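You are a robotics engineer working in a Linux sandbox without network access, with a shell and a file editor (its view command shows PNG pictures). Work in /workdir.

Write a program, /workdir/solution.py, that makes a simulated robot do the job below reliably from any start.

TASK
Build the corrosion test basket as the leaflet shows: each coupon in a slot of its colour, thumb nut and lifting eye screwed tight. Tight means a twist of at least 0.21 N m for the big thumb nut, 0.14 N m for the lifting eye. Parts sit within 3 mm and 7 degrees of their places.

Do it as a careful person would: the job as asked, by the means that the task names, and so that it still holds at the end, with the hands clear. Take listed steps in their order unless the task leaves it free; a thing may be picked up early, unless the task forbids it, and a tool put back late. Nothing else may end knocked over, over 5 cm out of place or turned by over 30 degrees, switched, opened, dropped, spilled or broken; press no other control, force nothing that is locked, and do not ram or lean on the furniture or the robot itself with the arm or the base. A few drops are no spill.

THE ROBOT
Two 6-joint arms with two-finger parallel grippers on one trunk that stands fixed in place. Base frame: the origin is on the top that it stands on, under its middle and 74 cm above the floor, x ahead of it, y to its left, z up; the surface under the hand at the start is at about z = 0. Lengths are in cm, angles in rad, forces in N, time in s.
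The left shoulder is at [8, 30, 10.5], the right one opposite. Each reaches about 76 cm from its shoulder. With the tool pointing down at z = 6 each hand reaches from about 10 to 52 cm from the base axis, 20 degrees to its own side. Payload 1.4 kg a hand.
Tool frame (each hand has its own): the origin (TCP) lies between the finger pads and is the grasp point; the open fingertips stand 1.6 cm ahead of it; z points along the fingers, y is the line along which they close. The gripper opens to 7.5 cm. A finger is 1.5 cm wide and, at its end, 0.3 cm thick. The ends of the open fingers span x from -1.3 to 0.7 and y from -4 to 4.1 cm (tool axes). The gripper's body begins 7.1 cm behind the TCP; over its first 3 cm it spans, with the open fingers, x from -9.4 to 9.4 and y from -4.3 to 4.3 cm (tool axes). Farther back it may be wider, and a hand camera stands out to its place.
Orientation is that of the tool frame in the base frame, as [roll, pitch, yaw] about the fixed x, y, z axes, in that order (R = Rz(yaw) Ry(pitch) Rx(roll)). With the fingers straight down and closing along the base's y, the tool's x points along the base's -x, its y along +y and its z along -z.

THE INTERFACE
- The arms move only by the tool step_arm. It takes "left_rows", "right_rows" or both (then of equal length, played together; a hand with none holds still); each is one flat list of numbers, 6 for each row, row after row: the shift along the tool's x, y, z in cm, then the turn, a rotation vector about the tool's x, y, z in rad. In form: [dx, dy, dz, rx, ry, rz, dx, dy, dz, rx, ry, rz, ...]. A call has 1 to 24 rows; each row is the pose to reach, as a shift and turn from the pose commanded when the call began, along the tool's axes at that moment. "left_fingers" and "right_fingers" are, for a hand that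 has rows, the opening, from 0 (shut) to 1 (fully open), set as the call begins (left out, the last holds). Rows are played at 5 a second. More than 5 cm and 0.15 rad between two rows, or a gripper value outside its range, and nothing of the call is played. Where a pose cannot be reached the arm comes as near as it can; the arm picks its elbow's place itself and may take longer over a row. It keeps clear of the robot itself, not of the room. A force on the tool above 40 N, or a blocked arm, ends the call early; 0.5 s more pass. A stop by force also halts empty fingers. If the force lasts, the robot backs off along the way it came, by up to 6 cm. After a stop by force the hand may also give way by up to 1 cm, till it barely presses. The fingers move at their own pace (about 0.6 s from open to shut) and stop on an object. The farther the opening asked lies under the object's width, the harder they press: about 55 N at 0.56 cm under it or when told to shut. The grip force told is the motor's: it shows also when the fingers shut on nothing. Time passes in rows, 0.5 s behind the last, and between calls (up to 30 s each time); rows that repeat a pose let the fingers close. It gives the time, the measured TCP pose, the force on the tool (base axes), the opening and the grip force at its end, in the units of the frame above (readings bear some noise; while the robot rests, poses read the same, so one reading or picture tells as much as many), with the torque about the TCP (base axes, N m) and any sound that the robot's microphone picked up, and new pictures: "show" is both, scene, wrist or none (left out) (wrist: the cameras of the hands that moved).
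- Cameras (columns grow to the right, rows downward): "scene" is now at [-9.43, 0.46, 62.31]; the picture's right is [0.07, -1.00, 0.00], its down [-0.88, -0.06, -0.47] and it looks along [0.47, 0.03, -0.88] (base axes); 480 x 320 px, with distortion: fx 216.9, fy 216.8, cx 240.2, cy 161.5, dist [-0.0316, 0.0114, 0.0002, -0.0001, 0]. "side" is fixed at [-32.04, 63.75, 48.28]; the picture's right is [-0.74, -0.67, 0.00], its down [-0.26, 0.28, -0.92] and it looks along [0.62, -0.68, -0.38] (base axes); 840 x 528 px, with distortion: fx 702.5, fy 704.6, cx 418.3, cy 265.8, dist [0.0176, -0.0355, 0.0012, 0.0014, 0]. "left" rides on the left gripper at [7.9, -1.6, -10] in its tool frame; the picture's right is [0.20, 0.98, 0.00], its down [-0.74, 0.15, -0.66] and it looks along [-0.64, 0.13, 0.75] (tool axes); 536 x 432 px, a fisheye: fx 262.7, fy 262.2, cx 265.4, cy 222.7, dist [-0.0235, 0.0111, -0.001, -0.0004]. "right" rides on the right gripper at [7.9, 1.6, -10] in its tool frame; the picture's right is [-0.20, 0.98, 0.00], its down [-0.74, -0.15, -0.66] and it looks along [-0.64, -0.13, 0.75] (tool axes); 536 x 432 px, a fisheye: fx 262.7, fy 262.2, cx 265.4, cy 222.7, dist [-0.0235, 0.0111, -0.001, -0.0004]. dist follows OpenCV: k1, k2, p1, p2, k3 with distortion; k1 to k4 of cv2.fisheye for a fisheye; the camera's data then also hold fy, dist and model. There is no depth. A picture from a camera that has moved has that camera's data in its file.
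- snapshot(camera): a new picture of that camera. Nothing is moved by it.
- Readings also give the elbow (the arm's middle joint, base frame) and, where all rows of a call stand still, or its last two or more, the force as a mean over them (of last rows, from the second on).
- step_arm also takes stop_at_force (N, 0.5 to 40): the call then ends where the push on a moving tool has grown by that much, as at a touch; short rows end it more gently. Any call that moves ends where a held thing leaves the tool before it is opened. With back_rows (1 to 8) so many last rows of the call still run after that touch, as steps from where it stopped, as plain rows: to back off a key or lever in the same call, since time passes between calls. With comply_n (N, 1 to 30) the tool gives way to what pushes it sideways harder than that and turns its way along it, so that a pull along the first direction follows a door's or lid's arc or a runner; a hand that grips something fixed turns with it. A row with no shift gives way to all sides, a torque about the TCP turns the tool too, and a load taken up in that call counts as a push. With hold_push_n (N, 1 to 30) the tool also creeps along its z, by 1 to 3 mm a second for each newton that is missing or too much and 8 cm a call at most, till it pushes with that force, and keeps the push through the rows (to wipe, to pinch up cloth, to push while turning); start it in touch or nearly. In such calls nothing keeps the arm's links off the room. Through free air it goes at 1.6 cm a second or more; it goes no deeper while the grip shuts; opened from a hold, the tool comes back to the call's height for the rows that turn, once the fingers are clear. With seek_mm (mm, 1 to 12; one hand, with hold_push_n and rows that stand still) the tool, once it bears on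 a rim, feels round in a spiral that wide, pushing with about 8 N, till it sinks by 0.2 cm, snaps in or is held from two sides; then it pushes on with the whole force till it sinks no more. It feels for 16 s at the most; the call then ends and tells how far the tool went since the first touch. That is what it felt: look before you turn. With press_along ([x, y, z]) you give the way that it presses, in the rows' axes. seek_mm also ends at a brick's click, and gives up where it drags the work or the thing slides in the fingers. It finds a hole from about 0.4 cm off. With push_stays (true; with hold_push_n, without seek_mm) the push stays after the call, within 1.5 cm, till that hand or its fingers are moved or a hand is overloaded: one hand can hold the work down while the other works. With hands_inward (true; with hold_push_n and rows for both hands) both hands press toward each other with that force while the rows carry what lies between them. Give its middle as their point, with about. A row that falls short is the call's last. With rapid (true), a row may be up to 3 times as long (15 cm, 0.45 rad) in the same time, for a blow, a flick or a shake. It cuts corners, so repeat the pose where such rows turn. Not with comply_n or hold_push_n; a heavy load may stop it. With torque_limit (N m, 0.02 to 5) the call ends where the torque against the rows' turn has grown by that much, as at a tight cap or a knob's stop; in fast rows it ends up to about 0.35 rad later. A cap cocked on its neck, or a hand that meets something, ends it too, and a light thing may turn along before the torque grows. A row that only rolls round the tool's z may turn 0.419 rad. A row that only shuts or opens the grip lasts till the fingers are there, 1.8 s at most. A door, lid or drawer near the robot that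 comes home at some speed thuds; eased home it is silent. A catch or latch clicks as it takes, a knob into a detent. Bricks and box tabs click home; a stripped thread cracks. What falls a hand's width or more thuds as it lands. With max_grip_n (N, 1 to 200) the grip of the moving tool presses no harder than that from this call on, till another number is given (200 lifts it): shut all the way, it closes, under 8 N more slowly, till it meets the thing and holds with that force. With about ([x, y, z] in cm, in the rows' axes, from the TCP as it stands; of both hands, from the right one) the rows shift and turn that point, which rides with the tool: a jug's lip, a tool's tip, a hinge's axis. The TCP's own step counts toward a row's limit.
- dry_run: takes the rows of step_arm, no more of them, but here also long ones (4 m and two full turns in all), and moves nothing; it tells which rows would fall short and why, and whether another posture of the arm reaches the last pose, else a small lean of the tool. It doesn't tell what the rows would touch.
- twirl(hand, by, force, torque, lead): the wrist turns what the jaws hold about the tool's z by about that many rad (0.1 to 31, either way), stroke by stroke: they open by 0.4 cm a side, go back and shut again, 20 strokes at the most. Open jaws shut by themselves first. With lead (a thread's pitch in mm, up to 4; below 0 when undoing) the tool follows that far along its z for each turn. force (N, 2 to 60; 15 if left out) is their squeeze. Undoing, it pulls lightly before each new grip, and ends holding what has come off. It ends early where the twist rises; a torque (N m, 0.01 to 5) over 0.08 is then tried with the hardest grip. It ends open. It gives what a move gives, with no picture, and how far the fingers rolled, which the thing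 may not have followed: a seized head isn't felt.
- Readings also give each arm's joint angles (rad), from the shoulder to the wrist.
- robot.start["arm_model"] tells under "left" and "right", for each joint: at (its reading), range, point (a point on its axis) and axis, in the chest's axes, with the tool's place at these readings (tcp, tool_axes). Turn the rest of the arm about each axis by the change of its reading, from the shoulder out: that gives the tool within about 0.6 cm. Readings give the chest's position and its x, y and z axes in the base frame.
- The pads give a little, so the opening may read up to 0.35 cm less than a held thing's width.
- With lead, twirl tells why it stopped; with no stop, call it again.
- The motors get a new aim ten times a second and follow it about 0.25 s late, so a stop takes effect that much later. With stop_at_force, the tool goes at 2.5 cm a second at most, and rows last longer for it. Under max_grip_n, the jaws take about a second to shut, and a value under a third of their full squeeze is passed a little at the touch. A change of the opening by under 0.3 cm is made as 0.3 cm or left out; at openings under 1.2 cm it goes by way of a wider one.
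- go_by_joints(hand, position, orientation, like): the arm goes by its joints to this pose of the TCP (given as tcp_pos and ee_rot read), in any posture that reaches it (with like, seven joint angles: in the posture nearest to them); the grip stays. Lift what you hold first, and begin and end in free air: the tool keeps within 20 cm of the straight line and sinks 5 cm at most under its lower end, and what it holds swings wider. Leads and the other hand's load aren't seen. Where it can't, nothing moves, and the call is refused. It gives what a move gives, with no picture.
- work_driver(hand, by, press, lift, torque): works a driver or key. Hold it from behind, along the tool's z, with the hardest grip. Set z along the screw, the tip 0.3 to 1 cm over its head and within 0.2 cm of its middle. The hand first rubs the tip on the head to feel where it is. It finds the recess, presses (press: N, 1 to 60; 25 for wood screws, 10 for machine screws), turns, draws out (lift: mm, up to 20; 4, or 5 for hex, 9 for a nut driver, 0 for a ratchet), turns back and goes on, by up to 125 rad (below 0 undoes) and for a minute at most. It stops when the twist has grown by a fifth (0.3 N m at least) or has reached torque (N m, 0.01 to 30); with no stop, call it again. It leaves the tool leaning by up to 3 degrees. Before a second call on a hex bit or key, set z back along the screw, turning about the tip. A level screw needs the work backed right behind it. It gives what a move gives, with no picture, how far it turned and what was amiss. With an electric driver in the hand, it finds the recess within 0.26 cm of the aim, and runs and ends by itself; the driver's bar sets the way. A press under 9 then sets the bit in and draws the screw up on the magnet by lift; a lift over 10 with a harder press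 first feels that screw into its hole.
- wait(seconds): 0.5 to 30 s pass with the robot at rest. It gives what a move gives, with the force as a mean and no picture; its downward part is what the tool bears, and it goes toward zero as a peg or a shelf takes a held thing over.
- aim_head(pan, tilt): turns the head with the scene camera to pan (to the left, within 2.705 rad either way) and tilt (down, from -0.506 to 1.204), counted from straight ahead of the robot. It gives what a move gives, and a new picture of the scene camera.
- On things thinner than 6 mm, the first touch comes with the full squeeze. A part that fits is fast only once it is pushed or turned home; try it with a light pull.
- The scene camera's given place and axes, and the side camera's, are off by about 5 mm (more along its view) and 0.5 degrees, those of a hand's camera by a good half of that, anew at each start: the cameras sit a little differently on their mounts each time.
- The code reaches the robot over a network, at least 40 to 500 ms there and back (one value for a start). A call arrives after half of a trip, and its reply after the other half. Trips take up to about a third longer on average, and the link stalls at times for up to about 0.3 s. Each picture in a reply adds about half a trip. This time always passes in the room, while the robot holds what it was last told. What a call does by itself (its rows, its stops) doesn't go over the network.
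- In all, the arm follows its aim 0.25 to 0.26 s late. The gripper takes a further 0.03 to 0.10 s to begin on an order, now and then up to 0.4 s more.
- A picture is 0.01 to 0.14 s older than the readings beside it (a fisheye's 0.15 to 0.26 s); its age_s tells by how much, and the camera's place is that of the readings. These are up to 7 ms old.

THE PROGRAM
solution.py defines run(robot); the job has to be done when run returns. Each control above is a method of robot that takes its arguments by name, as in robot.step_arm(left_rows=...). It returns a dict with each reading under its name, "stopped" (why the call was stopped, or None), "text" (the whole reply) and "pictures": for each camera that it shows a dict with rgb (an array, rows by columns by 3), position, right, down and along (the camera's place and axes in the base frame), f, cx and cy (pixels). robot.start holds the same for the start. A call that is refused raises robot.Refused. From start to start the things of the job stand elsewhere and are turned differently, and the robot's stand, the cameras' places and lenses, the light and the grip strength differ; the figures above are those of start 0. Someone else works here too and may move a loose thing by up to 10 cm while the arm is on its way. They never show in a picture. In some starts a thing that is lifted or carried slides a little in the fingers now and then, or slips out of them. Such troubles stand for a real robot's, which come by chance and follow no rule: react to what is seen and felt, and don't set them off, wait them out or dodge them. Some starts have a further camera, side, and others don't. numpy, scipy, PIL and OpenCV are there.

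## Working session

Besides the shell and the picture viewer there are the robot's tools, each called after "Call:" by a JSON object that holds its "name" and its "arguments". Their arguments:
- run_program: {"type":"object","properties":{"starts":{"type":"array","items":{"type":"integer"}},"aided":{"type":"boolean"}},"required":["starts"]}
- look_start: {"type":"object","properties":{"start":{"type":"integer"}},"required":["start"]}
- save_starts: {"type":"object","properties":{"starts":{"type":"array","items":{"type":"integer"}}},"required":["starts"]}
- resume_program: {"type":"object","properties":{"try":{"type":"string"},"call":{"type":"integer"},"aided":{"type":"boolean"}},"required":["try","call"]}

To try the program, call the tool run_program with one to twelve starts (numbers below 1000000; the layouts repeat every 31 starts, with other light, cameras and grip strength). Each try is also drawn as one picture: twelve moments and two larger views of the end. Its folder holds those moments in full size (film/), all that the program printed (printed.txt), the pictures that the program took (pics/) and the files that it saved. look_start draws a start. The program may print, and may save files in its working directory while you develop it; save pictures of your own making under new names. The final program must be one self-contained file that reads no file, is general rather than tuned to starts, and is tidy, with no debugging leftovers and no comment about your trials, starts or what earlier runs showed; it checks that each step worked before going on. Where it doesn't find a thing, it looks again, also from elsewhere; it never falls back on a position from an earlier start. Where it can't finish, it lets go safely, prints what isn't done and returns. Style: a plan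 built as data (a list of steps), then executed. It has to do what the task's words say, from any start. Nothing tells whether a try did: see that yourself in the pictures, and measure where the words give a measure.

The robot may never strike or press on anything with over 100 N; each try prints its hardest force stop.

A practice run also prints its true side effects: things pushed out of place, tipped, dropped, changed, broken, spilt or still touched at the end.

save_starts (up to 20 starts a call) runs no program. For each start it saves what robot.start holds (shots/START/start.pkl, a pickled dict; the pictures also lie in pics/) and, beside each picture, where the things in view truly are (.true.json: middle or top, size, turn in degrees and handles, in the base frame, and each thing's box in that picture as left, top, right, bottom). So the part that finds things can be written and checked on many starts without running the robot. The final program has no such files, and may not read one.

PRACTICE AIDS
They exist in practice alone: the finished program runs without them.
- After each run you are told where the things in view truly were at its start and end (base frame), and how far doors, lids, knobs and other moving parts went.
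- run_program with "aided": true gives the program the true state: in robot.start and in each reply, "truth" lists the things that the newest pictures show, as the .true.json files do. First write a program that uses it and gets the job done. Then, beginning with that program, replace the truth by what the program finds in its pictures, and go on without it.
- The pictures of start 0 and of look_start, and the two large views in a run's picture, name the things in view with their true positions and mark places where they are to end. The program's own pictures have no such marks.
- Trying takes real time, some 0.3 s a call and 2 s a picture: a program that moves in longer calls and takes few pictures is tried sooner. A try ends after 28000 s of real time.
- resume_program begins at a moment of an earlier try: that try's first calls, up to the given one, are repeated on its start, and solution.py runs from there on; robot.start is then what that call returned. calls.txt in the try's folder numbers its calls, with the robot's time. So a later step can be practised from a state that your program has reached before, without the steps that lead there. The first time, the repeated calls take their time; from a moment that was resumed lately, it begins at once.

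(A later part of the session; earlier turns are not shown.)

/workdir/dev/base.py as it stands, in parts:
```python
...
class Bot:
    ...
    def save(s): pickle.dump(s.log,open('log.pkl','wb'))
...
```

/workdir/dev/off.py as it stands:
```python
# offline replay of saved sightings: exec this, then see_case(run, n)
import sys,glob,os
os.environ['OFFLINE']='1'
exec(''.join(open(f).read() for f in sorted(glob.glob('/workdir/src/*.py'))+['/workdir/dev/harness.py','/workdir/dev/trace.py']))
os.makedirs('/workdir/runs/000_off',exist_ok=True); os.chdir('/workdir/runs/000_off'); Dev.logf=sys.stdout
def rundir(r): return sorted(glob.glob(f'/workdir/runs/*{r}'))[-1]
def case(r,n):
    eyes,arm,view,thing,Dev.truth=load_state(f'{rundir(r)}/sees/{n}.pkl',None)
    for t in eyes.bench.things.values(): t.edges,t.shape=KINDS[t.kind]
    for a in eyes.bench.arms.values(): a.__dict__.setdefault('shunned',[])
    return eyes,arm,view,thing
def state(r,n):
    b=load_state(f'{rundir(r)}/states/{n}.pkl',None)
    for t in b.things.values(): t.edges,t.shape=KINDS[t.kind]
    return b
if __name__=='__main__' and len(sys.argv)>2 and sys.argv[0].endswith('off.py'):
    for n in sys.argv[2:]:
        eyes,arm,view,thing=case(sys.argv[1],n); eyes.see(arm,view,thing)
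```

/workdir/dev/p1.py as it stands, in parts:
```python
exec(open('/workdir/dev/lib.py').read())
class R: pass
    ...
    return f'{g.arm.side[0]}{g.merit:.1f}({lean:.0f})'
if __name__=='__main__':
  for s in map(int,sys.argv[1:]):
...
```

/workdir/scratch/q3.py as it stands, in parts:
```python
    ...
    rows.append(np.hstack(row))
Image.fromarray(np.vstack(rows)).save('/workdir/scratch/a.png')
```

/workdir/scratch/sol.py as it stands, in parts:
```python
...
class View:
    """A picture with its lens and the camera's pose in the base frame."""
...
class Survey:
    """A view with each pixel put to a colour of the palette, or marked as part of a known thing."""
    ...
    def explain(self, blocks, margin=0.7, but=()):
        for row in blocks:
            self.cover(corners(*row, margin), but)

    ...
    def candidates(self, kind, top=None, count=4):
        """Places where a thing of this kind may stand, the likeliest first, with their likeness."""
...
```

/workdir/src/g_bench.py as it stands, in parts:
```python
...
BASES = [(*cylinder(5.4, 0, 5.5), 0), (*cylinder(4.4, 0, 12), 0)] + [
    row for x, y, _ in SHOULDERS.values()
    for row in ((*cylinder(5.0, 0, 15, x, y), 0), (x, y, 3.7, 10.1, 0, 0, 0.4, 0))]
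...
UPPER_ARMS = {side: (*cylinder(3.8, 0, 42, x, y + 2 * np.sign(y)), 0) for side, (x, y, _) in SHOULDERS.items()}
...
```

```bash
cd /workdir; cat src/e3_fallen.py; ls runs/037_start139/pics | head -20; cat dev/s1.py; cat > scratch/v.py <<'E'
exec(open('/workdir/dev/lib.py').read())
import json
def viewof(p):
    j=json.load(open(p.replace('.png','.json'))); j['rgb']=np.array(Image.open(p).convert('RGB')); return View(j)
if __name__=='__main__':
    v=viewof(sys.argv[1]); S=Survey(v); S.explain(BASES+list(UPPER_ARMS.values()))
    pal=np.array([(60,90,140),(30,40,70),(255,255,255),(150,150,150),(0,0,0),(0,0,255),(160,0,160),(255,140,0),(0,200,0)],np.uint8)
    im=np.hstack([v.rgb.astype(np.uint8),pal[S.colours]]); Image.fromarray(im).resize((im.shape[1]*2,im.shape[0]*2),Image.NEAREST).save('/workdir/scratch/a.png')
    for k in ('nut','eye'): print(k,[(T[:2,3],round(l,2)) for T,l in S.candidates(k)])
E
python3 scratch/v.py $(ls runs/037_start139/pics/*scene.png | sed -n 2p)
```

```text
# ---------------------------------------------------------------- finding a small part, however it lies

COLOURS = {"rack": set(), "sleeve": {"blue"}, "coupon": {"warm", "dark"}, "nut": {"dark"},
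           "carrier": {"white", "warm", "dark"},
           **{kind: {"white", "grey"} for kind in ("foot", "keeper", "guard", "washer", "eye")}}


def skin(kind, count=300):
    """Points spread over a part's surface, and normals as long as the area that each stands for."""
    hulls = [ConvexHull(corners(*row)) for row in KINDS[kind][1]]
    triangles = np.concatenate([hull.points[hull.simplices] for hull in hulls])
    normals = np.concatenate([hull.equations[:, :3] for hull in hulls])
    areas = np.linalg.norm(np.cross(triangles[:, 1] - triangles[:, 0], triangles[:, 2] - triangles[:, 0]), axis=1) / 2
    chosen = np.searchsorted(np.cumsum(areas), (np.arange(count) + 0.5) / count * areas.sum())
    shares = np.random.default_rng(0).dirichlet((1, 1, 1), count)
    return (shares[..., None] * triangles[chosen]).sum(1), normals[chosen] * areas.sum() / count


def patches(survey, kind, near, earlier=None):
    """Places that show about as much of a part's colours as the part would; those near a given place first."""
    mask = survey.mask(1.0, *COLOURS[kind])
    if earlier:
        mask &= ~earlier.mask(1.0, *COLOURS[kind])
    mask = cv2.morphologyEx(mask.astype(np.uint8), cv2.MORPH_OPEN, np.ones((2, 2)))
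    _, _, stats, middles = cv2.connectedComponentsWithStats(mask)
    ratios = stats[1:, cv2.CC_STAT_AREA] * CELL ** 2 / (np.linalg.norm(skin(kind)[1], axis=1).sum() / 3)
    places = MAP_CORNER + CELL * middles[1:, ::-1]
    likeness = np.minimum(ratios, 2 / ratios).clip(0, 1) / (1 + np.linalg.norm(places - near[:2], axis=1) / 25)
    return [places[i] for i in np.argsort(-likeness) if likeness[i] > 0.08]


class Silhouettes:
    """Finds the pose in which a part covers most of its own colours, and least of others, in a few surveys."""

    def __init__(self, kind, surveys):
        self.kind, self.random = kind, np.random.default_rng(0)
        self.points, self.normals = skin(kind)
        worth = np.array([(name in COLOURS[kind]) - (name in BACKGROUND) for name in Survey.NAMES], np.float32)
        self.pictures = [(survey.view, cv2.GaussianBlur(worth[survey.colours], (0, 0), 0.8)) for survey in surveys]

    def match(self, places, every=1):
        """For each place, the solid angle of the part's colours less that of others, and the whole solid angle."""
        poses, net, whole = lain(self.kind, places), 0.0, 0.0
        for view, worth in self.pictures:
            T = inv(view.pose) @ poses
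            axes = np.swapaxes(T[:, :3, :3], 1, 2)
            points = self.points[::every] @ axes + T[:, None, :3, 3]
            facing = np.maximum(-(self.normals[::every] @ axes * points).sum(2), 0)
            angles = facing / np.linalg.norm(points, axis=2) ** 3
            uv = view.pixels(points).astype(np.float32)
            net += (angles * cv2.remap(worth, uv[..., 0], uv[..., 1], cv2.INTER_LINEAR)).sum(1)
            whole += angles.sum(1)
        return net, whole

    def climb(self, places, spread):
        """Breeds the best of these places with ever smaller changes. Returns the best one and its match."""
        for round_number in range(14):
            best = places[np.argsort(-self.match(places, 3 if round_number < 7 else 1)[0])[:25]]
            changes = self.random.normal(size=(175, 6)) * spread * 0.8 ** round_number
            places = np.r_[best, np.repeat(best, 7, 0) + changes]
        return best[0], *np.ravel(self.match(best[:1]))

    def find(self, xy, tops, span):
        """The part's pose within span of xy, resting on one of the tops or leaning, and how well it matches there."""
        scatter = lambda place, spread: place + self.random.uniform(-1, 1, (1500, 6)) * spread
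        level, options = np.array([0.4, 0.4, 0, 0.2, 0, 0]), []
        for top in tops:
            for height, tilt, roll in RESTS[self.kind]:
                place = self.climb(scatter([*xy, top + height, 0, tilt, roll], [span, span, 0, PI, 0, 0]), level)[0]
                options += [self.climb(scatter(place + [0, 0, 0, half, 0, 0], level)[:200], level / 2)
                            for half in (0, PI)]
        place, net, whole = max(options, key=lambda option: option[1])
        if self.kind in ("coupon", "guard") and len(self.pictures) > 1:
            free = np.array([1, 1, 1, 0.5, 0.5, 0.5 * (self.kind == "coupon")])
            places = np.r_[scatter(place, 2 * free), scatter([*xy, 3, 0, 1, 0], [2, 2, 2, PI, 0.7, PI * free[5]])]
            leaning = self.climb(places, 0.4 * free)
            lowest = apply(lain(self.kind, leaning[0]), self.points)[:, 2].min()
            if leaning[1] > 1.2 * net and -0.8 < lowest < max(tops) + 0.8:
                place, net, whole = leaning
        return lain(self.kind, place), net / whole
000_left.json
000_left.png
000_right.json
000_right.png
000_scene.json
000_scene.png
000_side.json
000_side.png
001_left.json
001_left.png
005_right.json
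005_right.png
009_scene.json
009_scene.png
010_scene.json
010_scene.png
014_right.json
014_right.png
021_left.json
021_left.png
# first head survey on stored runs against the places found later
exec(open('/workdir/dev/off.py').read().split("if __name__")[0])
import re
Dev.logf=open(os.devnull,'w'); stats={n:[] for n in LOOKS}
for d in sorted(glob.glob('/workdir/runs/0[234]*_start*')):
    if d.split('/')[-1]<'028' or not os.path.exists(d+'/log.txt'): continue
    m=re.search(r'STATE (\d+) 2 stand',open(d+'/log.txt',errors='ignore').read())
    if not m: continue
    try: b=state(d.split('/')[-1],m[1]); view=b.backdrop.view
    except Exception as e: print(d,e); continue
    out=d.split('/')[-1]
    S=Survey(view); S.explain(BASES+list(UPPER_ARMS.values()))
    for n in LOOKS:
        c=S.candidates(n); t=b.things[n]
        if not c: out+=f' {n} none'; continue
        true=max([l for T,l in c if norm(T[:2,3]-t.middle[:2])<4],default=0); false=max([l for T,l in c if norm(T[:2,3]-t.middle[:2])>=4],default=0)
        stats[n].append((true,false))
        if true<.55 or true-false<.2: out+=f' {n} true {true:.2f} false {false:.2f} {[T[:2,3] for T,l in c if l==false]}'
        th=Thing(n,n,at_rest(n,c[0][0])[0]); S.explain(th.blocks())
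        if n=='rack': S.explain([r for p,(k,seat) in RACK_SEATS.items() for r in Thing(p,k,seat,th).blocks()])
    if ' ' in out: print(out,flush=True)
for n,s in stats.items(): s=np.array(s); print(n,len(s),'true min/med',s[:,0].min().round(2),np.median(s[:,0]).round(2),'false max',s[:,1].max().round(2))
nut [(array([26.8, 42. ]), np.float64(0.22)), (array([60. , -1.6]), np.float64(0.2)), (array([54.8, -1.2]), np.float64(0.2)), (array([ 28.4, -49.6]), np.float64(0.19))]
eye [(array([12. , 18.4]), np.float64(0.86)), (array([26. , 10.8]), np.float64(0.4)), (array([ 22. , -44.4]), np.float64(0.4)), (array([22.8, 41.6]), np.float64(0.39))]
```

View /workdir/scratch/a.png

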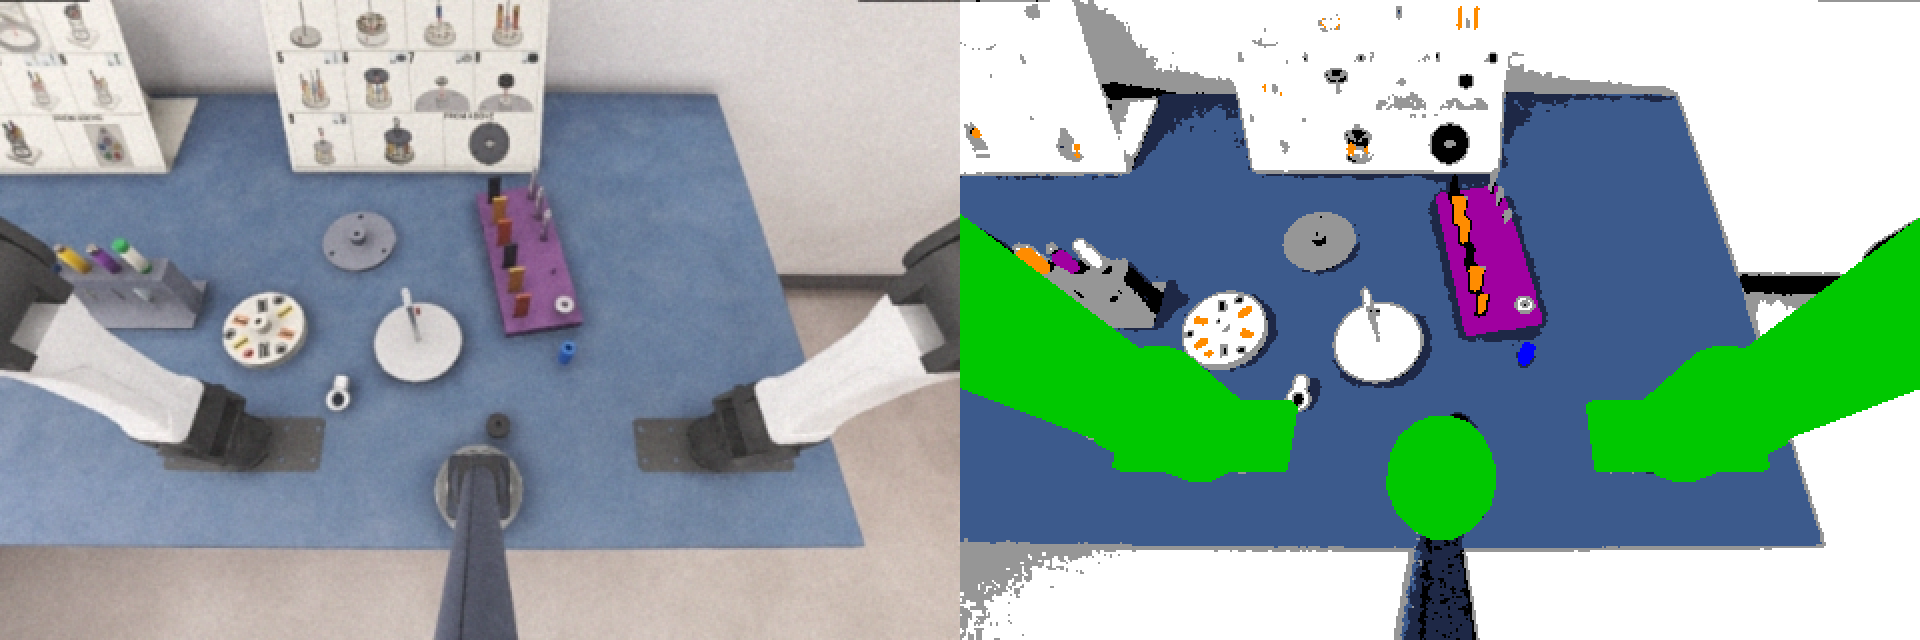

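```bash
cd /workdir && cp -r src scratch/src_037 && wc -l src/* && cat src/g_bench* && cat src/i_sight*
```

```text
    90 src/a_geom.py
    83 src/b_kin.py
   162 src/c_vision.py
    65 src/d_fit.py
   285 src/e1_parts.py
   127 src/e2_survey.py
    81 src/e3_fallen.py
   210 src/f_arm.py
   191 src/g_bench.py
   342 src/h_plan.py
   220 src/i_sight.py
   456 src/j_skills.py
    45 src/k_job.py
  2357 total
# ---------------------------------------------------------------- what is on the bench

RACK_SEATS = {
    **{f"coupon {i + 1}": ("coupon", at(4.2 * i - 10.5, 3.0, 0.4, PI / 2)) for i in range(6)},
    **{f"guard rod {i + 1}": ("guard", at(2.1 + 4.2 * i, -3.2, 0.4)) for i in range(3)},
    "washer": ("washer", at(-10.5, -3.2, 2.8)),
}
BENCH_TOP, MAST = (*cylinder(200, -5, 0), 0), (*cylinder(3.2, 0, 60, -1.0), 0)
# The bases of the mast and of the arms.
BASES = [(*cylinder(5.4, 0, 5.5), 0), (*cylinder(4.4, 0, 12), 0)] + [
    row for x, y, _ in SHOULDERS.values()
    for row in ((*cylinder(5.0, 0, 15, x, y), 0), (x, y, 3.7, 10.1, 0, 0, 0.4, 0))]
# What stands on the bench besides the parts is low; farther ahead stand leaflets, which are taller and lean back.
CLUTTER_HEIGHT, LEAFLETS_FROM, LEAFLET_HEIGHT, LEAFLET_LEAN = 17.0, 42.0, 30.0, 0.4
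PARKED = np.array([1.5, 0.0, 1.35, 1.3, 0, 0])
UPPER_ARMS = {side: (*cylinder(3.8, 0, 42, x, y + 2 * np.sign(y)), 0) for side, (x, y, _) in SHOULDERS.items()}
# An arm balks where its hand comes within 1 or 2 cm of these blocks.
KEEP_OFF = [row for x, y, _ in SHOULDERS.values()
            for row in ((*cylinder(5.0, 0, 15, x, y), 0), (x, y, 0, 8, 2.7, 0, 4, 0))]
MARGINS = (3.0, 2.2, 1.2, 0.7, 0.3)


class Bench:
    """The arms, the things as last seen, and ways to move among them."""

    def __init__(self, robot):
        self.robot = robot
        self.calibration = Calibration()
        self.arms = {side: Arm(robot, side, self.calibration) for side in SHOULDERS}
        self.things = {}
        self.clutter = np.full(MAP.shape[:2], 99.0)
        self.random = np.random.default_rng(0)

    def add(self, name, T):
        """Notes a thing that rests on the bench, roughly in the pose T."""
        thing = self.things[name] = self.things.get(name) or Thing(name, name, T)
        thing.local, thing.bearer, thing.sighted = T, None, False
        thing.posture = inv(at(*thing.middle[:2], 0, yaw_of(T))) @ T
        if name in Calibration.LANDMARKS:
            self.calibration.put(name, T)
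        if name == "rack" and "washer" not in self.things:
            self.things.update({part: Thing(part, kind, seat, thing) for part, (kind, seat) in RACK_SEATS.items()})
        return thing

    def borne_by(self, bearer):
        return [thing for thing in self.things.values() if thing.bearer is bearer]

    def held(self):
        return next((thing for thing in self.things.values() if thing.held), None)

    def family(self, thing):
        return [thing] + [member for child in self.borne_by(thing) for member in self.family(child)]

    def load_of(self, arm):
        return [member for held in self.borne_by(arm) for member in self.family(held)]

    def obstacles(self, arm=None, but=()):
        """The blocks that are in the way, with the parked arm if they are asked for the other one."""
        standing = [thing for thing in self.things.values() if thing not in but and thing.root.bearer is None]
        parked = [(*cylinder(7.5, 0, 42, x, y), 0) for side, (x, y, _) in SHOULDERS.items() if arm and side != arm.side]
        fixed = [BENCH_TOP, MAST] + BASES + KEEP_OFF + parked
        return np.array(fixed + [row for thing in standing for row in thing.blocks()])

    def balls(self, arm, gap):
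        """The hand and what it holds as balls in the tool's axes."""
        balls = [hand_balls(arm.side, gap)]
        for thing in self.load_of(arm):
            own = thing.balls()
            balls.append(np.c_[apply(inv(arm.pose) @ thing.pose, own[:, :3]), own[:, 3]])
        return np.concatenate(balls)

    def room(self, poses, balls, blocks):
        """For each pose, how far each ball stays from the blocks and the clutter."""
        points = balls[:, :3] @ np.swapaxes(poses[:, :3, :3], 1, 2) + poses[:, None, :3, 3]
        low, high = points.min((0, 1)) - 5, points.max((0, 1)) + 5
        size = blocks[:, 2:5].sum(1)[:, None]
        near = ((blocks[:, :2] + size > low[:2]) & (blocks[:, :2] - size < high[:2])).all(1) & (blocks[:, 6] > low[2])
        x, y, z = np.moveaxis(points, -1, 0)
        footing = np.stack([np.clip(LEAFLETS_FROM, x - LEAFLET_LEAN * np.abs(z), x), y], -1)
        above = z - np.where(x > LEAFLETS_FROM, LEAFLET_HEIGHT, CLUTTER_HEIGHT)
        free = np.hypot(self.clutter[cells_of(footing)], np.maximum(above, 0))
        if near.any():
            free = np.minimum(free, distances(points.astype(np.float32), blocks[near].astype(np.float32)).min(2))
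        return free - balls[:, 3]

    def leeway(self, poses, balls):
        """For each pose, less than 1 where the hand comes so near an arm's base that its arm may balk."""
        points = balls[:, :3] @ np.swapaxes(poses[:, :3, :3], 1, 2) + poses[:, None, :3, 3]
        room = distances(points.astype(np.float32), np.array(KEEP_OFF, np.float32)).min(2) - balls[:, 3]
        return np.interp(room.min(1), (0, 2.2, 4), (0.1, 0.5, 1))

    def route(self, arm, goal, gap, margin):
        """Joint angles to pass on the way to the tool pose goal: straight there, or by way of places higher up.

        The way keeps the margin from everything, except near its ends. None if there is no such way."""
        balls, blocks = self.balls(arm, gap), self.obstacles(arm)
        first, last = arm.joints, arm.solve(goal)
        ends = forward(arm.side, [first, last])
        room = self.room(ends, balls, blocks)

        def free(a, b):
            count = int(norm((b - a) * JOINT_LEVERS) / 1.0) + 2
            poses = forward(arm.side, np.linspace(a, b, count))
            away = np.linalg.norm(poses[:, None, :3, 3] - ends[:, :3, 3], axis=2)
            needed = np.minimum(margin, (np.minimum(room, 1.0).min(1) - 0.2 + 0.09 * margin * away).min(1))
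            return all((self.room(poses[i::4], balls, blocks).min(1) >= needed[i::4]).all()
                       for i in range(min(4, count)))

        def above(T, q, rise):
            for lean in (0, 10, 20, 30, 45, 60):
                raised = moved(T, rise * UP)
                raised[:3, :3] = pose(rotvec=polar(lean * DEG, q[0] - PI / 2))[:3, :3] @ T[:3, :3]
                if arm.slack(raised) > 0.05:
                    return [inverse(arm.side, raised)]
            return []

        def anywhere(q):
            turn = q[0] + self.random.normal(0, 0.3)
            place = SHOULDERS[arm.side] + polar(self.random.uniform(18, 42), turn, self.random.uniform(4, 20))
            T = tool(place, turn + self.random.uniform(-1, 1), self.random.uniform(0.3, 0.9))
            return [inverse(arm.side, T)] if arm.slack(T) > 0.05 else []

        if free(first, last):
            return [last]
        outs, ins = [first], [last]
        for rise in (2, 4, 7, 11, 16, 22) + (None,) * 60:
            for near, far, T in ((outs, ins, ends[0]), (ins, outs, ends[1])):
                for q in above(T, near[0], rise) if rise else anywhere(near[0]):
                    parent = next((way for way in near if free(way[-6:], q)), None)
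                    if parent is None:
                        continue
                    near.append(np.r_[parent, q])
                    for other in far:
                        if free(q, other[-6:]):
                            a, b = (near[-1], other) if near is outs else (other, near[-1])
                            return list(a.reshape(-1, 6)[1:]) + list(b.reshape(-1, 6)[::-1])
        return None

    def make_way_for(self, arm):
        for other in self.arms.values():
            if other is not arm:
                self.park(other)

    def go(self, arm, goal, opening=None):
        """Brings the tool to the pose goal, clear of everything, with the other arm out of the way."""
        self.make_way_for(arm)
        self.travel(arm, goal, opening)

    def travel(self, arm, goal, opening=None, widest=2.2):
        routes = (self.route(arm, goal, max(arm.gap, opening or 0), margin) for margin in MARGINS if margin <= widest)
        route, path, last = next(filter(None, routes), None), [], arm.joints
        if route is None:
            arm.shunned.append(arm.reading_for(arm.solve(goal)))
            raise Trouble(f"the {arm.side} arm finds no free way")
        for q in route:
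            count = int(norm((q - last) * JOINT_LEVERS) / (3.0 if arm.load > 8 else 5.5)) + 2
            path += list(last + np.outer(0.5 - 0.5 * np.cos(np.arange(1, count + 1) * PI / count), q - last))
            last = q
        arm.parked = False
        arm.follow(np.array(path), opening=opening)

    def approach(self, arm, goal):
        """A short move, in a straight line if nothing is in the way."""
        self.make_way_for(arm)
        start = arm.pose
        poses = np.array([between(start, goal, share) for share in np.linspace(0, 1, 12)])
        if arm.slack(poses).min() > 0 and self.room(poses, self.balls(arm, arm.gap), self.obstacles(arm)).min() > 0.1:
            if norm(goal[:3, 3] - start[:3, 3]) > 1.5:
                arm.straight(goal)
        else:
            self.travel(arm, goal, widest=1.2)

    def withdraw(self, arm, T, rise):
        """Takes the open fingers off what they held at the tool pose T: upward, or backward if that is freer."""
        balls, blocks, options = self.balls(arm, arm.gap), self.obstacles(arm), []
        for way in (UP, UP - T[:3, 2], -T[:3, 2], -T[:3, 2] * [1, 1, 0] + 0.01 * UP):
            poses = np.array([moved(T, way / norm(way) * far) for far in np.linspace(0.3, rise, 8)])
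            poses = poses[np.cumprod(arm.slack(poses) > 0) > 0]
            if len(poses):
                room = self.room(poses, balls, blocks).min(1)
                merit = min(room.min(), 0.25) * 10 + min(room[-1], 1.0) + len(poses) / 8 - 0.05 * len(options)
                options.append((merit, poses[-1]))
        if options:
            arm.straight(max(options, key=lambda option: option[0])[1], T, pace=0.8)

    def park(self, arm):
        if not arm.parked:
            self.travel(arm, forward(arm.side, PARKED * [1 if arm.side == "left" else -1, 1, 1, 1, 1, 1]), widest=3.0)
            arm.parked = True




# ---------------------------------------------------------------- seeing

OUTLOOKS = [("right", 45, -14), ("left", 22, -15), ("left", 45, 14), ("right", 22, 15)]
# How far a part may be shifted in its seat, and by how many degrees it may lean there.
PLAY_IN = {"rack": (0.4, 8), "carrier": (0.1, 4)}


class Eyes:
    """Finds things in the pictures and keeps the bench's notes up to date."""

    def __init__(self, bench):
        self.bench = bench

    def survey(self, arm=None):
        """The colours in a new picture of the head's camera, or of an open hand's."""
        survey = Survey(arm.look() if arm else View(self.bench.robot.snapshot(camera="scene")["pictures"]["scene"]))
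        survey.explain(BASES + [UPPER_ARMS[side] for side, other in self.bench.arms.items() if other.parked])
        if arm:
            for way in (1, -1):
                outline = [(x, way * y, z) for y in (3.4, 6.2) for x, z in ((1, 2), (-1, 2), (1, -7), (-10, -7))]
                survey.cover(apply(arm.pose, outline))
            survey.colours[int(0.6 * len(survey.colours)):] = Survey.NAMES.index("known")
        return survey

    def outlooks(self):
        """Surveys of the bench: from the head, then from the hands where they are empty."""
        bench = self.bench
        for arm in bench.arms.values():
            bench.park(arm)
        bench.robot.aim_head(pan=0.0, tilt=1.1)
        yield self.survey()
        for side, x, y in OUTLOOKS:
            arm = bench.arms[side]
            if not bench.borne_by(arm):
                bench.go(arm, tool((x, y, 0), heading(side, (x, y)), 0.55) @ at(0, 0, -23), Arm.OPEN)
                yield self.survey(arm)

    def single_out(self, survey, thing, margin):
        """Leaves out of a survey what might be taken for this small part."""
        for other in self.bench.things.values():
            if other is not thing and COLOURS[other.kind]:
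                survey.explain(other.blocks(), margin, COLOURS[thing.kind] - COLOURS[other.kind])
        survey.ignore_wide(thing.middle, 4.8)
        return survey

    def screens(self, arm, but):
        """The solids that may hide something from the arm's camera."""
        others = [thing for thing in self.bench.things.values() if thing not in but]
        return [solid_at(arm.pose, solid) for solid in hand_solids(arm.gap)] \
            + [solid for thing in others for solid in thing.solids(thing.pose)]

    @staticmethod
    def model(frame, shown, members=()):
        """The edges of the shown things in the axes of frame; each of the members may hide them."""
        poses = {thing: inv(frame) @ thing.pose for thing in [*shown, *members]}
        solids = {thing: thing.solids(poses[thing]) for thing in members}

        def edges(eye):
            rows = []
            for thing in shown:
                own = placed(poses[thing], thing.edges(apply(inv(poses[thing]), eye)))
                others = [solid for other in members if other is not thing for solid in solids[other]]
                rows.append(own[~hidden(eye, own[:, :3] + 0.12 * UP, others, 0.08)])
            return np.concatenate(rows)
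        return edges

    def find_mount(self, arm, view):
        """Finds the camera's place on the hand from the outline of the open fingers."""
        calibration, edges = self.bench.calibration, finger_edges(arm.gap)
        predict = lambda state: inv(arm.mount @ calibration.mount_error(arm.side, state))
        spread, reaches = [0.3] * 3 + [0.004] * 3, (9, 7, 5, 3, 2, 1.5, 1.5)
        found = fit(view, lambda eye: edges, view.pose @ predict(None), spread, (), reaches)
        noise = np.diag(np.square([0.02, 0.01, 0.03, 0.003, 0.003, 0.003]))
        return found.share > 0.7 and calibration.update(predict, calibration.slots[arm.side][9:],
                                                        inv(view.pose) @ found.pose, found.information, noise)

    def spread(self, arm, T=None, landmark=None):
        """How far something at T, or a landmark, may seem to lie off, by what the calibration does not know."""
        calibration = self.bench.calibration
        slots = np.r_[calibration.slots[arm.side], calibration.slots.get(landmark, ())].astype(int)
        predict = lambda state: inv(arm.camera(state)) @ (calibration.landmark(landmark, state) if landmark else T)
        J = calibration.jacobian(predict, slots)
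        return np.sqrt(np.diag(J @ calibration.covariance @ J.T + 4 * calibration.PLAY))

    def sight(self, arm, view, thing, in_passing=False):
        """Fits a landmark with what it bears, and lets the calibration learn from it."""
        calibration, name, family = self.bench.calibration, thing.name, self.bench.family(thing)
        shown = [member for member in family if name == "rack" or member.kind in Calibration.LANDMARKS]
        model, screens = self.model(thing.pose, shown, family), self.screens(arm, family)
        spread = self.spread(arm, landmark=name)
        heights = np.array([0, -1, 1, -2, 2]) * max(spread[2], 0.2)
        guesses, span = [calibration.landmark(name) @ at(0, 0, z) for z in heights], max(2.5 * spread[:2].max(), 0.8)
        if in_passing and (span > 2.5 or len(visible_edges(view, model, guesses[0], screens)) < 60):
            return False
        loose, step = np.maximum(spread, [0.5, 0.5, 0.25, 0, 0, 0.05]), max(0.12, span / 18)
        reaches = (3, 2, 1.5, 1.5) if spread[3:].max() < 0.012 else (8, 6, 5, 4, 3, 2, 1.5, 1.5)
        if not thing.sighted and name == "rack":
            guesses = [guess @ at(0, 0, 0, yaw * DEG + half)
                       for guess in guesses for yaw in (-4, 0, 4) for half in (0, PI)]
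        elif not thing.sighted:
            def round_edges(eye):
                edges = model(eye)
                return edges[np.abs(np.linalg.norm(edges[:, :2], axis=1) - 3.5) > 2.05]
            turn = 55 if len(family) > 1 else 180
            guess = search(view, round_edges, guesses, span, step, screens)
            rough = fit(view, round_edges, guess, loose, screens, reaches)
            guesses, span = [rough.pose @ at(0, 0, 0, yaw) for yaw in np.arange(-turn, turn, 2.5) * DEG], 0.0
        found = fit(view, model, search(view, model, guesses, span, step, screens), loose, screens, reaches)
        yaw_known = thing.sighted or found.information[5, 5] >= 1e4
        if found.share < (0.75 if in_passing else 0.6) or found.count < 25 or not yaw_known:
            return False
        seen = inv(view.pose) @ found.pose
        learn = lambda: calibration.update(lambda state: inv(arm.camera(state)) @ calibration.landmark(name, state),
                                           np.r_[calibration.slots[arm.side], calibration.slots[name]],
                                           seen, found.information / (4 if in_passing else 1), calibration.PLAY)
        if not (thing.sighted and learn()):
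            if in_passing:
                return False
            calibration.put(name, found.pose, (2.0, 2.0, 0.3))
            level = abs(found.pose[2, 3]) < 1.0 and tilt_of(found.pose) < 2.5 * DEG
            if not (learn() or level and found.share > 0.8):
                return False
        for landmark in self.bench.borne_by(None):
            if landmark.name in Calibration.LANDMARKS:
                landmark.local = calibration.landmark(landmark.name)
        view.pose = arm.camera()
        if not in_passing:
            thing.local, thing.sighted = view.pose @ seen, True
        return True

    def look(self, arm, but):
        """A picture of the arm's camera; the calibration learns from the landmarks that it shows besides this thing."""
        view = arm.look()
        for thing in self.bench.borne_by(None):
            if thing.name in Calibration.LANDMARKS and thing.sighted and thing is not but.root \
                    and norm(thing.middle - view.pose[:3, 3]) < 38:
                self.sight(arm, view, thing, in_passing=True)
        return view

    def spot(self, arm, view, thing):
        """Fits a small part on the bench; a guard rod that lies, both ways round."""
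        frame, screens, lying = thing.pose @ inv(thing.posture), self.screens(arm, [thing]), thing.lying
        frame, options = at(*frame[:2, 3], 0, yaw_of(frame)), []
        spread = [1, 1, self.spread(arm, frame)[2], 0.005, 0.005, 0.2 if lying else 0.01]
        any_way = thing.kind == "eye" and not thing.sighted
        yaws = np.arange(0, 360, 12) if any_way else (0, -3, 3, -6, 6) if lying else (0,)
        guesses, two_ways = [frame @ at(0, 0, 0, yaw * DEG) for yaw in yaws], lying and thing.kind == "guard"
        edges = LYING_EDGES.get(thing.kind, thing.edges) if lying else thing.edges
        for posture in [thing.posture, thing.posture @ end_for_end(thing.shape[-1][-1])][:1 + two_ways]:
            model = lambda eye: placed(posture, edges(apply(inv(posture), eye)))
            guess = search(view, model, guesses, 2.0 if thing.sighted else 3.5, 0.15, screens)
            options.append((fit(view, model, guess, spread, screens), posture))
        found, posture = max(options, key=lambda option: option[0].count)
        if found.share < (0.4 if thing.kind in LYING_EDGES else 0.55) or found.count < 15:
            return False
        thing.local, thing.posture, thing.sighted = at(*found.pose[:3, 3], yaw_of(found.pose)) @ posture, posture, True
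        return True

    def variants(self, frame, thing):
        """The thing's edges as they are lit on the bench, and, less to be trusted, against any background."""
        lit = self.model(frame, [thing])
        return (lit, 0.0), (lambda eye: np.maximum(lit(eye), [-np.inf] * 9 + [1]), 0.1)

    def refine(self, arm, view, thing):
        """Whether a part is seen where it is to sit on another."""
        screens, spread = self.screens(arm, [thing]), [0.08, 0.08, 0.1, 0.02, 0.02, 0.05]
        yaws, least = (np.array([0, 15, -15, 30, 45]) * DEG, 0.35) if thing.kind == "eye" else ((0.0,), 0.48)
        for yaw in yaws:
            for model, doubt in self.variants(thing.pose, thing):
                guess = thing.pose @ at(0, 0, 0, yaw)
                if thing.bearer.kind in PLAY_IN:
                    span, most = PLAY_IN[thing.bearer.kind]
                    leaning = [guess @ pose(rotvec=(tilt * DEG, 0, 0)) for tilt in range(-most, most + 1, 2)]
                    guess = search(view, model, leaning, span, 0.1, screens)
                found = fit(view, model, guess, spread, screens, (3, 2, 1.5, 1.5))
                if found.share - doubt > least and found.count >= 8:
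                    return True
        return False

    def in_hand(self, arm, view, thing):
        """Fits a held part, which may have slid or swivelled between the fingers."""
        frame, screens = arm.pose @ pose(PAD), self.screens(arm, [thing])
        swivelled, options = [frame @ pose(rotvec=(0, angle * DEG, 0)) for angle in range(-15, 16, 3)], []
        sunk = [moved(frame, -depth * UP) for depth in np.arange(-0.2, 1.45, 0.05)]
        for model, handicap in self.variants(frame, thing):
            slid = search(view, model, swivelled, 0.9, 0.1, screens, frame[:3, [0, 2]].T)
            for guess, doubt in ((frame, 0.0), (search(view, model, sunk, 0.0, 1.0, screens), 0.05), (slid, 0.22)):
                found = fit(view, model, guess, [0.15, 0.05, 0.08, 0.01, 0.025, 0.015], screens, (4, 3, 2, 1.5, 1.5))
                options.append((found.share * (found.count >= 8) - doubt - handicap, found.pose))
        share, T = max(options, key=lambda option: option[0])
        if share > 0.4:
            thing.local = inv(arm.pose) @ T @ inv(frame) @ thing.pose
        return share > 0.4

    def see(self, arm, view, thing):
        """Fits a thing wherever it is noted to be; False if it is not there."""
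        if thing.bearer is arm:
            return self.in_hand(arm, view, thing)
        if thing.bearer is not None:
            return self.see(arm, view, thing.root) and self.refine(arm, view, thing)
        return self.sight(arm, view, thing) if thing.name in Calibration.LANDMARKS else self.spot(arm, view, thing)

    def tints(self, arm, view, thing):
        """Redness and greenness of the carrier's six slot marks or the rack's six coupons; NaN for one not seen."""
        if thing.kind == "carrier":
            marks = [(x, y, 1.82) for x in np.linspace(2.9, 4.3, 5) for y in (-0.56, 0.56)]
            patches = [(thing, apply(thing.pose @ at(0, 0, 0, i * PI / 3), marks)) for i in range(6)]
        else:
            face = [(x, 0, z) for x in (-0.5, 0, 0.5) for z in np.linspace(3.5, 6.5, 5)]
            patches = [(part, apply(part.pose, face)) for part in self.bench.borne_by(thing) if part.kind == "coupon"]
        tints = np.full((6, 2), np.nan)
        for i, (part, points) in enumerate(patches):
            uv = view.project(points)
            clear = view.inside(uv) & ~hidden(view.pose[:3, 3], points, self.screens(arm, [part]), 0.1)
            if clear.sum() >= 3:
                red, green, blue = np.log(np.maximum(np.median(view.sample(uv[clear]), 0), 0) + 4)
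                tints[i] = red - blue, green - blue
        return tints
```

```bash
cd /workdir && cat src/e2_survey* && cat scratch/v.py && cat dev/s1.py
```

```text
# ---------------------------------------------------------------- finding things by their colours
# A colour is told by its brightness, redness and greenness, as logarithms and relative to the bench top.

PALETTE = {"bench": (0, 0, 0), "shade": (-0.4, 0, 0), "white": (0.55, 0.42, 0.22), "grey": (0.15, 0.31, 0.13),
           "dark": (-0.6, 0.33, 0.15), "blue": (-0.42, -0.5, -0.29), "purple": (-0.32, 0.35, -0.21),
           "warm": (0.1, 0.9, 0.45)}
# The height at which a thing shows its colours, its radius there, and the least share of each group of colours.
LOOKS = {
    "rack": (1.8, 5.4, [(0.6, "purple")]),
    "carrier": (1.8, 5.4, [(0.5, "white"), (0.08, "warm"), (0.9, "white", "warm", "grey", "dark")]),
    "foot": (1.5, 5.7, [(0.92, "white")]),
    "keeper": (0.8, 5.4, [(0.9, "grey")]),
    "sleeve": (2.0, 1.0, [(0.8, "blue")]),
    "nut": (0.8, 1.5, [(0.9, "dark")]),
    "eye": (1.0, 1.9, [(0.55, "white", "grey")]),
}
BACKGROUND = ("bench", "shade", "purple")
BUILT_ON = [(0.95, "white", "grey", "warm", "dark", "blue")]
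CELL, MAP_CORNER = 0.4, np.array([-10.0, -60.0])
MAP = np.stack(np.meshgrid(*[MAP_CORNER[i] + CELL * np.arange(n) for i, n in enumerate((200, 320))], indexing="ij"), -1)


def disc(radius):
    reach = np.arange(-int(radius / CELL), int(radius / CELL) + 1) * CELL
    return (np.hypot(*np.meshgrid(reach, reach)) <= radius).astype(np.uint8)


def cells_of(points):
    index = np.rint((np.asarray(points)[..., :2] - MAP_CORNER) / CELL).astype(int)
    return tuple(np.clip(index[..., i], 0, MAP.shape[i] - 1) for i in range(2))


class Survey:
    """A view with each pixel put to a colour of the palette, or marked as part of a known thing."""

    NAMES = list(PALETTE) + ["known"]

    def __init__(self, view):
        self.view = view
        logs = np.log(cv2.GaussianBlur(view.rgb, (0, 0), 0.5) + 4)
        rows, cols, inside = self.pixels_of(0.0)
        top = logs[rows, cols][inside]
        blueness = top[:, 2] - top[:, 0]
        bench = np.median(top[blueness > np.percentile(blueness, 97) - 0.15], 0)
        red, green, blue = np.moveaxis(logs - bench, -1, 0)
        tones = np.stack([green, red - blue, green - blue], -1)
        misfit = (((tones[:, :, None] - list(PALETTE.values())) * [0.55, 1, 1.3]) ** 2).sum(-1)
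        self.colours = misfit.argmin(-1).astype(np.uint8)

    def pixels_of(self, height):
        uv = self.view.project(np.dstack([MAP, np.full(MAP.shape[:2], height)]))
        rows, cols = (np.clip(np.rint(uv[..., 1 - i]).astype(int), 0, self.view.rgb.shape[i] - 1) for i in range(2))
        return rows, cols, self.view.inside(uv)

    def among(self, names):
        return np.isin(np.arange(len(self.NAMES)), [self.NAMES.index(name) for name in names])[self.colours]

    def cover(self, points, but=()):
        """Marks the pixels that the hull of these points covers, but for those of some colours."""
        if (apply(inv(self.view.pose), points)[:, 2] > 0).all():
            hull = cv2.convexHull(np.rint(self.view.project(points)).astype(np.int32))
            inside = cv2.fillConvexPoly(np.zeros_like(self.colours), hull, 1) > 0
            self.colours[inside & ~self.among(but)] = self.NAMES.index("known")

    def explain(self, blocks, margin=0.7, but=()):
        for row in blocks:
            self.cover(corners(*row, margin), but)

    def ignore_wide(self, point, width):
        """Marks whatever is neither bench nor rack, and would be wider than this at the distance of the point."""
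        radius = width / 2 * self.view.focal[0] / norm(point - self.view.pose[:3, 3])
        solid = ~self.among((*BACKGROUND, "known"))
        cores = cv2.distanceTransform(solid.astype(np.uint8), cv2.DIST_L2, 5) > radius
        near = cv2.distanceTransform((~cores).astype(np.uint8), cv2.DIST_L2, 5) < 1.6 * radius
        self.colours[near & solid] = self.NAMES.index("known")

    def mask(self, height, *names):
        """The map's cells that show one of these colours."""
        rows, cols, inside = self.pixels_of(height)
        return self.among(names)[rows, cols] & inside

    def share(self, height, radius, *names):
        kernel = disc(radius).astype(np.float32)
        return cv2.filter2D(self.mask(height, *names).astype(np.float32), -1, kernel / kernel.sum())

    def likeness(self, kind, top):
        """How much each cell looks like a thing of this kind, built on up to top, with bare bench around it."""
        height, radius, groups = (top, 5.4, BUILT_ON) if top else LOOKS[kind]
        unknown = np.maximum(1 - self.share(height, radius, "known"), 0.3)
        within = np.prod([np.minimum(self.share(level, radius, *names) / unknown / least, 1)
                          for least, *names in groups for level in {height, LOOKS[kind][0]}], 0)
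        within *= 0.3 + 0.7 * unknown
        middle = self.share(height, radius + 0.5, *{name for _, *names in groups for name in names})
        if kind == "rack":
            return within * middle
        inner, outer = disc(radius + 1.0).sum(), disc(radius + 2.6).sum()
        bare = [self.share(height, radius + more, "bench", "shade", "blue")
                + 0.65 * self.share(height, radius + more, "known") for more in (1.0, 2.6)]
        around = (bare[1] * outer - bare[0] * inner) / (outer - inner)
        return within * (0.7 + 0.3 * middle) * np.clip((around - 0.4) / 0.5, 0.2, 1)

    def candidates(self, kind, top=None, count=4):
        """Places where a thing of this kind may stand, the likeliest first, with their likeness."""
        likeness, found = self.likeness(kind, top) * (np.abs(MAP - [28, 0]) < [34, 50]).all(2), []
        while len(found) < count and likeness.max() > 0.1:
            cell = np.unravel_index(likeness.argmax(), likeness.shape)
            found.append((self.rack_at(MAP[cell]) if kind == "rack" else at(*MAP[cell]), likeness[cell]))
            likeness[np.linalg.norm(MAP - MAP[cell], axis=2) < 2 * LOOKS[kind][1] + 1] = 0
        return found

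    def rack_at(self, xy):
        purple = cv2.morphologyEx(self.mask(1.8, "purple").astype(np.uint8), cv2.MORPH_OPEN, disc(0.5))
        patches = cv2.connectedComponents(cv2.morphologyEx(purple, cv2.MORPH_CLOSE, disc(2.0)))[1]
        points = MAP[(patches == patches[cells_of(xy)]) & (purple > 0)]
        middle, (length, width), degrees = cv2.minAreaRect(np.r_[points, [xy]].astype(np.float32))
        return at(*middle, 0, wrap(degrees * DEG + (PI / 2 if width > length else 0), PI))

    def is_bare(self, xy):
        return self.share(0.8, 1.2, "bench", "shade")[cells_of(xy)] > 0.95

    def clutter(self):
        """Each cell's distance from whatever stands on the bench, ahead of the robot, and is not known."""
        taken = self.mask(0.0, *self.NAMES[2:-1]) & (MAP[..., 0] > 16)
        taken = cv2.morphologyEx(taken.astype(np.uint8), cv2.MORPH_OPEN, disc(0.9))
        return CELL * cv2.distanceTransform(1 - taken, cv2.DIST_L2, 5)


exec(open('/workdir/dev/lib.py').read())
import json
def viewof(p):
    j=json.load(open(p.replace('.png','.json'))); j['rgb']=np.array(Image.open(p).convert('RGB')); return View(j)
if __name__=='__main__':
    v=viewof(sys.argv[1]); S=Survey(v); S.explain(BASES+list(UPPER_ARMS.values()))
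    pal=np.array([(60,90,140),(30,40,70),(255,255,255),(150,150,150),(0,0,0),(0,0,255),(160,0,160),(255,140,0),(0,200,0)],np.uint8)
    im=np.hstack([v.rgb.astype(np.uint8),pal[S.colours]]); Image.fromarray(im).resize((im.shape[1]*2,im.shape[0]*2),Image.NEAREST).save('/workdir/scratch/a.png')
    for k in ('nut','eye'): print(k,[(T[:2,3],round(l,2)) for T,l in S.candidates(k)])
# first head survey on stored runs against the places found later
exec(open('/workdir/dev/off.py').read().split("if __name__")[0])
import re
Dev.logf=open(os.devnull,'w'); stats={n:[] for n in LOOKS}
for d in sorted(glob.glob('/workdir/runs/0[234]*_start*')):
    if d.split('/')[-1]<'028' or not os.path.exists(d+'/log.txt'): continue
    m=re.search(r'STATE (\d+) 2 stand',open(d+'/log.txt',errors='ignore').read())
    if not m: continue
    try: b=state(d.split('/')[-1],m[1]); view=b.backdrop.view
    except Exception as e: print(d,e); continue
    out=d.split('/')[-1]
    S=Survey(view); S.explain(BASES+list(UPPER_ARMS.values()))
    for n in LOOKS:
        c=S.candidates(n); t=b.things[n]
        if not c: out+=f' {n} none'; continue
        true=max([l for T,l in c if norm(T[:2,3]-t.middle[:2])<4],default=0); false=max([l for T,l in c if norm(T[:2,3]-t.middle[:2])>=4],default=0)
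        stats[n].append((true,false))
        if true<.55 or true-false<.2: out+=f' {n} true {true:.2f} false {false:.2f} {[T[:2,3] for T,l in c if l==false]}'
        th=Thing(n,n,at_rest(n,c[0][0])[0]); S.explain(th.blocks())
        if n=='rack': S.explain([r for p,(k,seat) in RACK_SEATS.items() for r in Thing(p,k,seat,th).blocks()])
    if ' ' in out: print(out,flush=True)
for n,s in stats.items(): s=np.array(s); print(n,len(s),'true min/med',s[:,0].min().round(2),np.median(s[:,0]).round(2),'false max',s[:,1].max().round(2))
```

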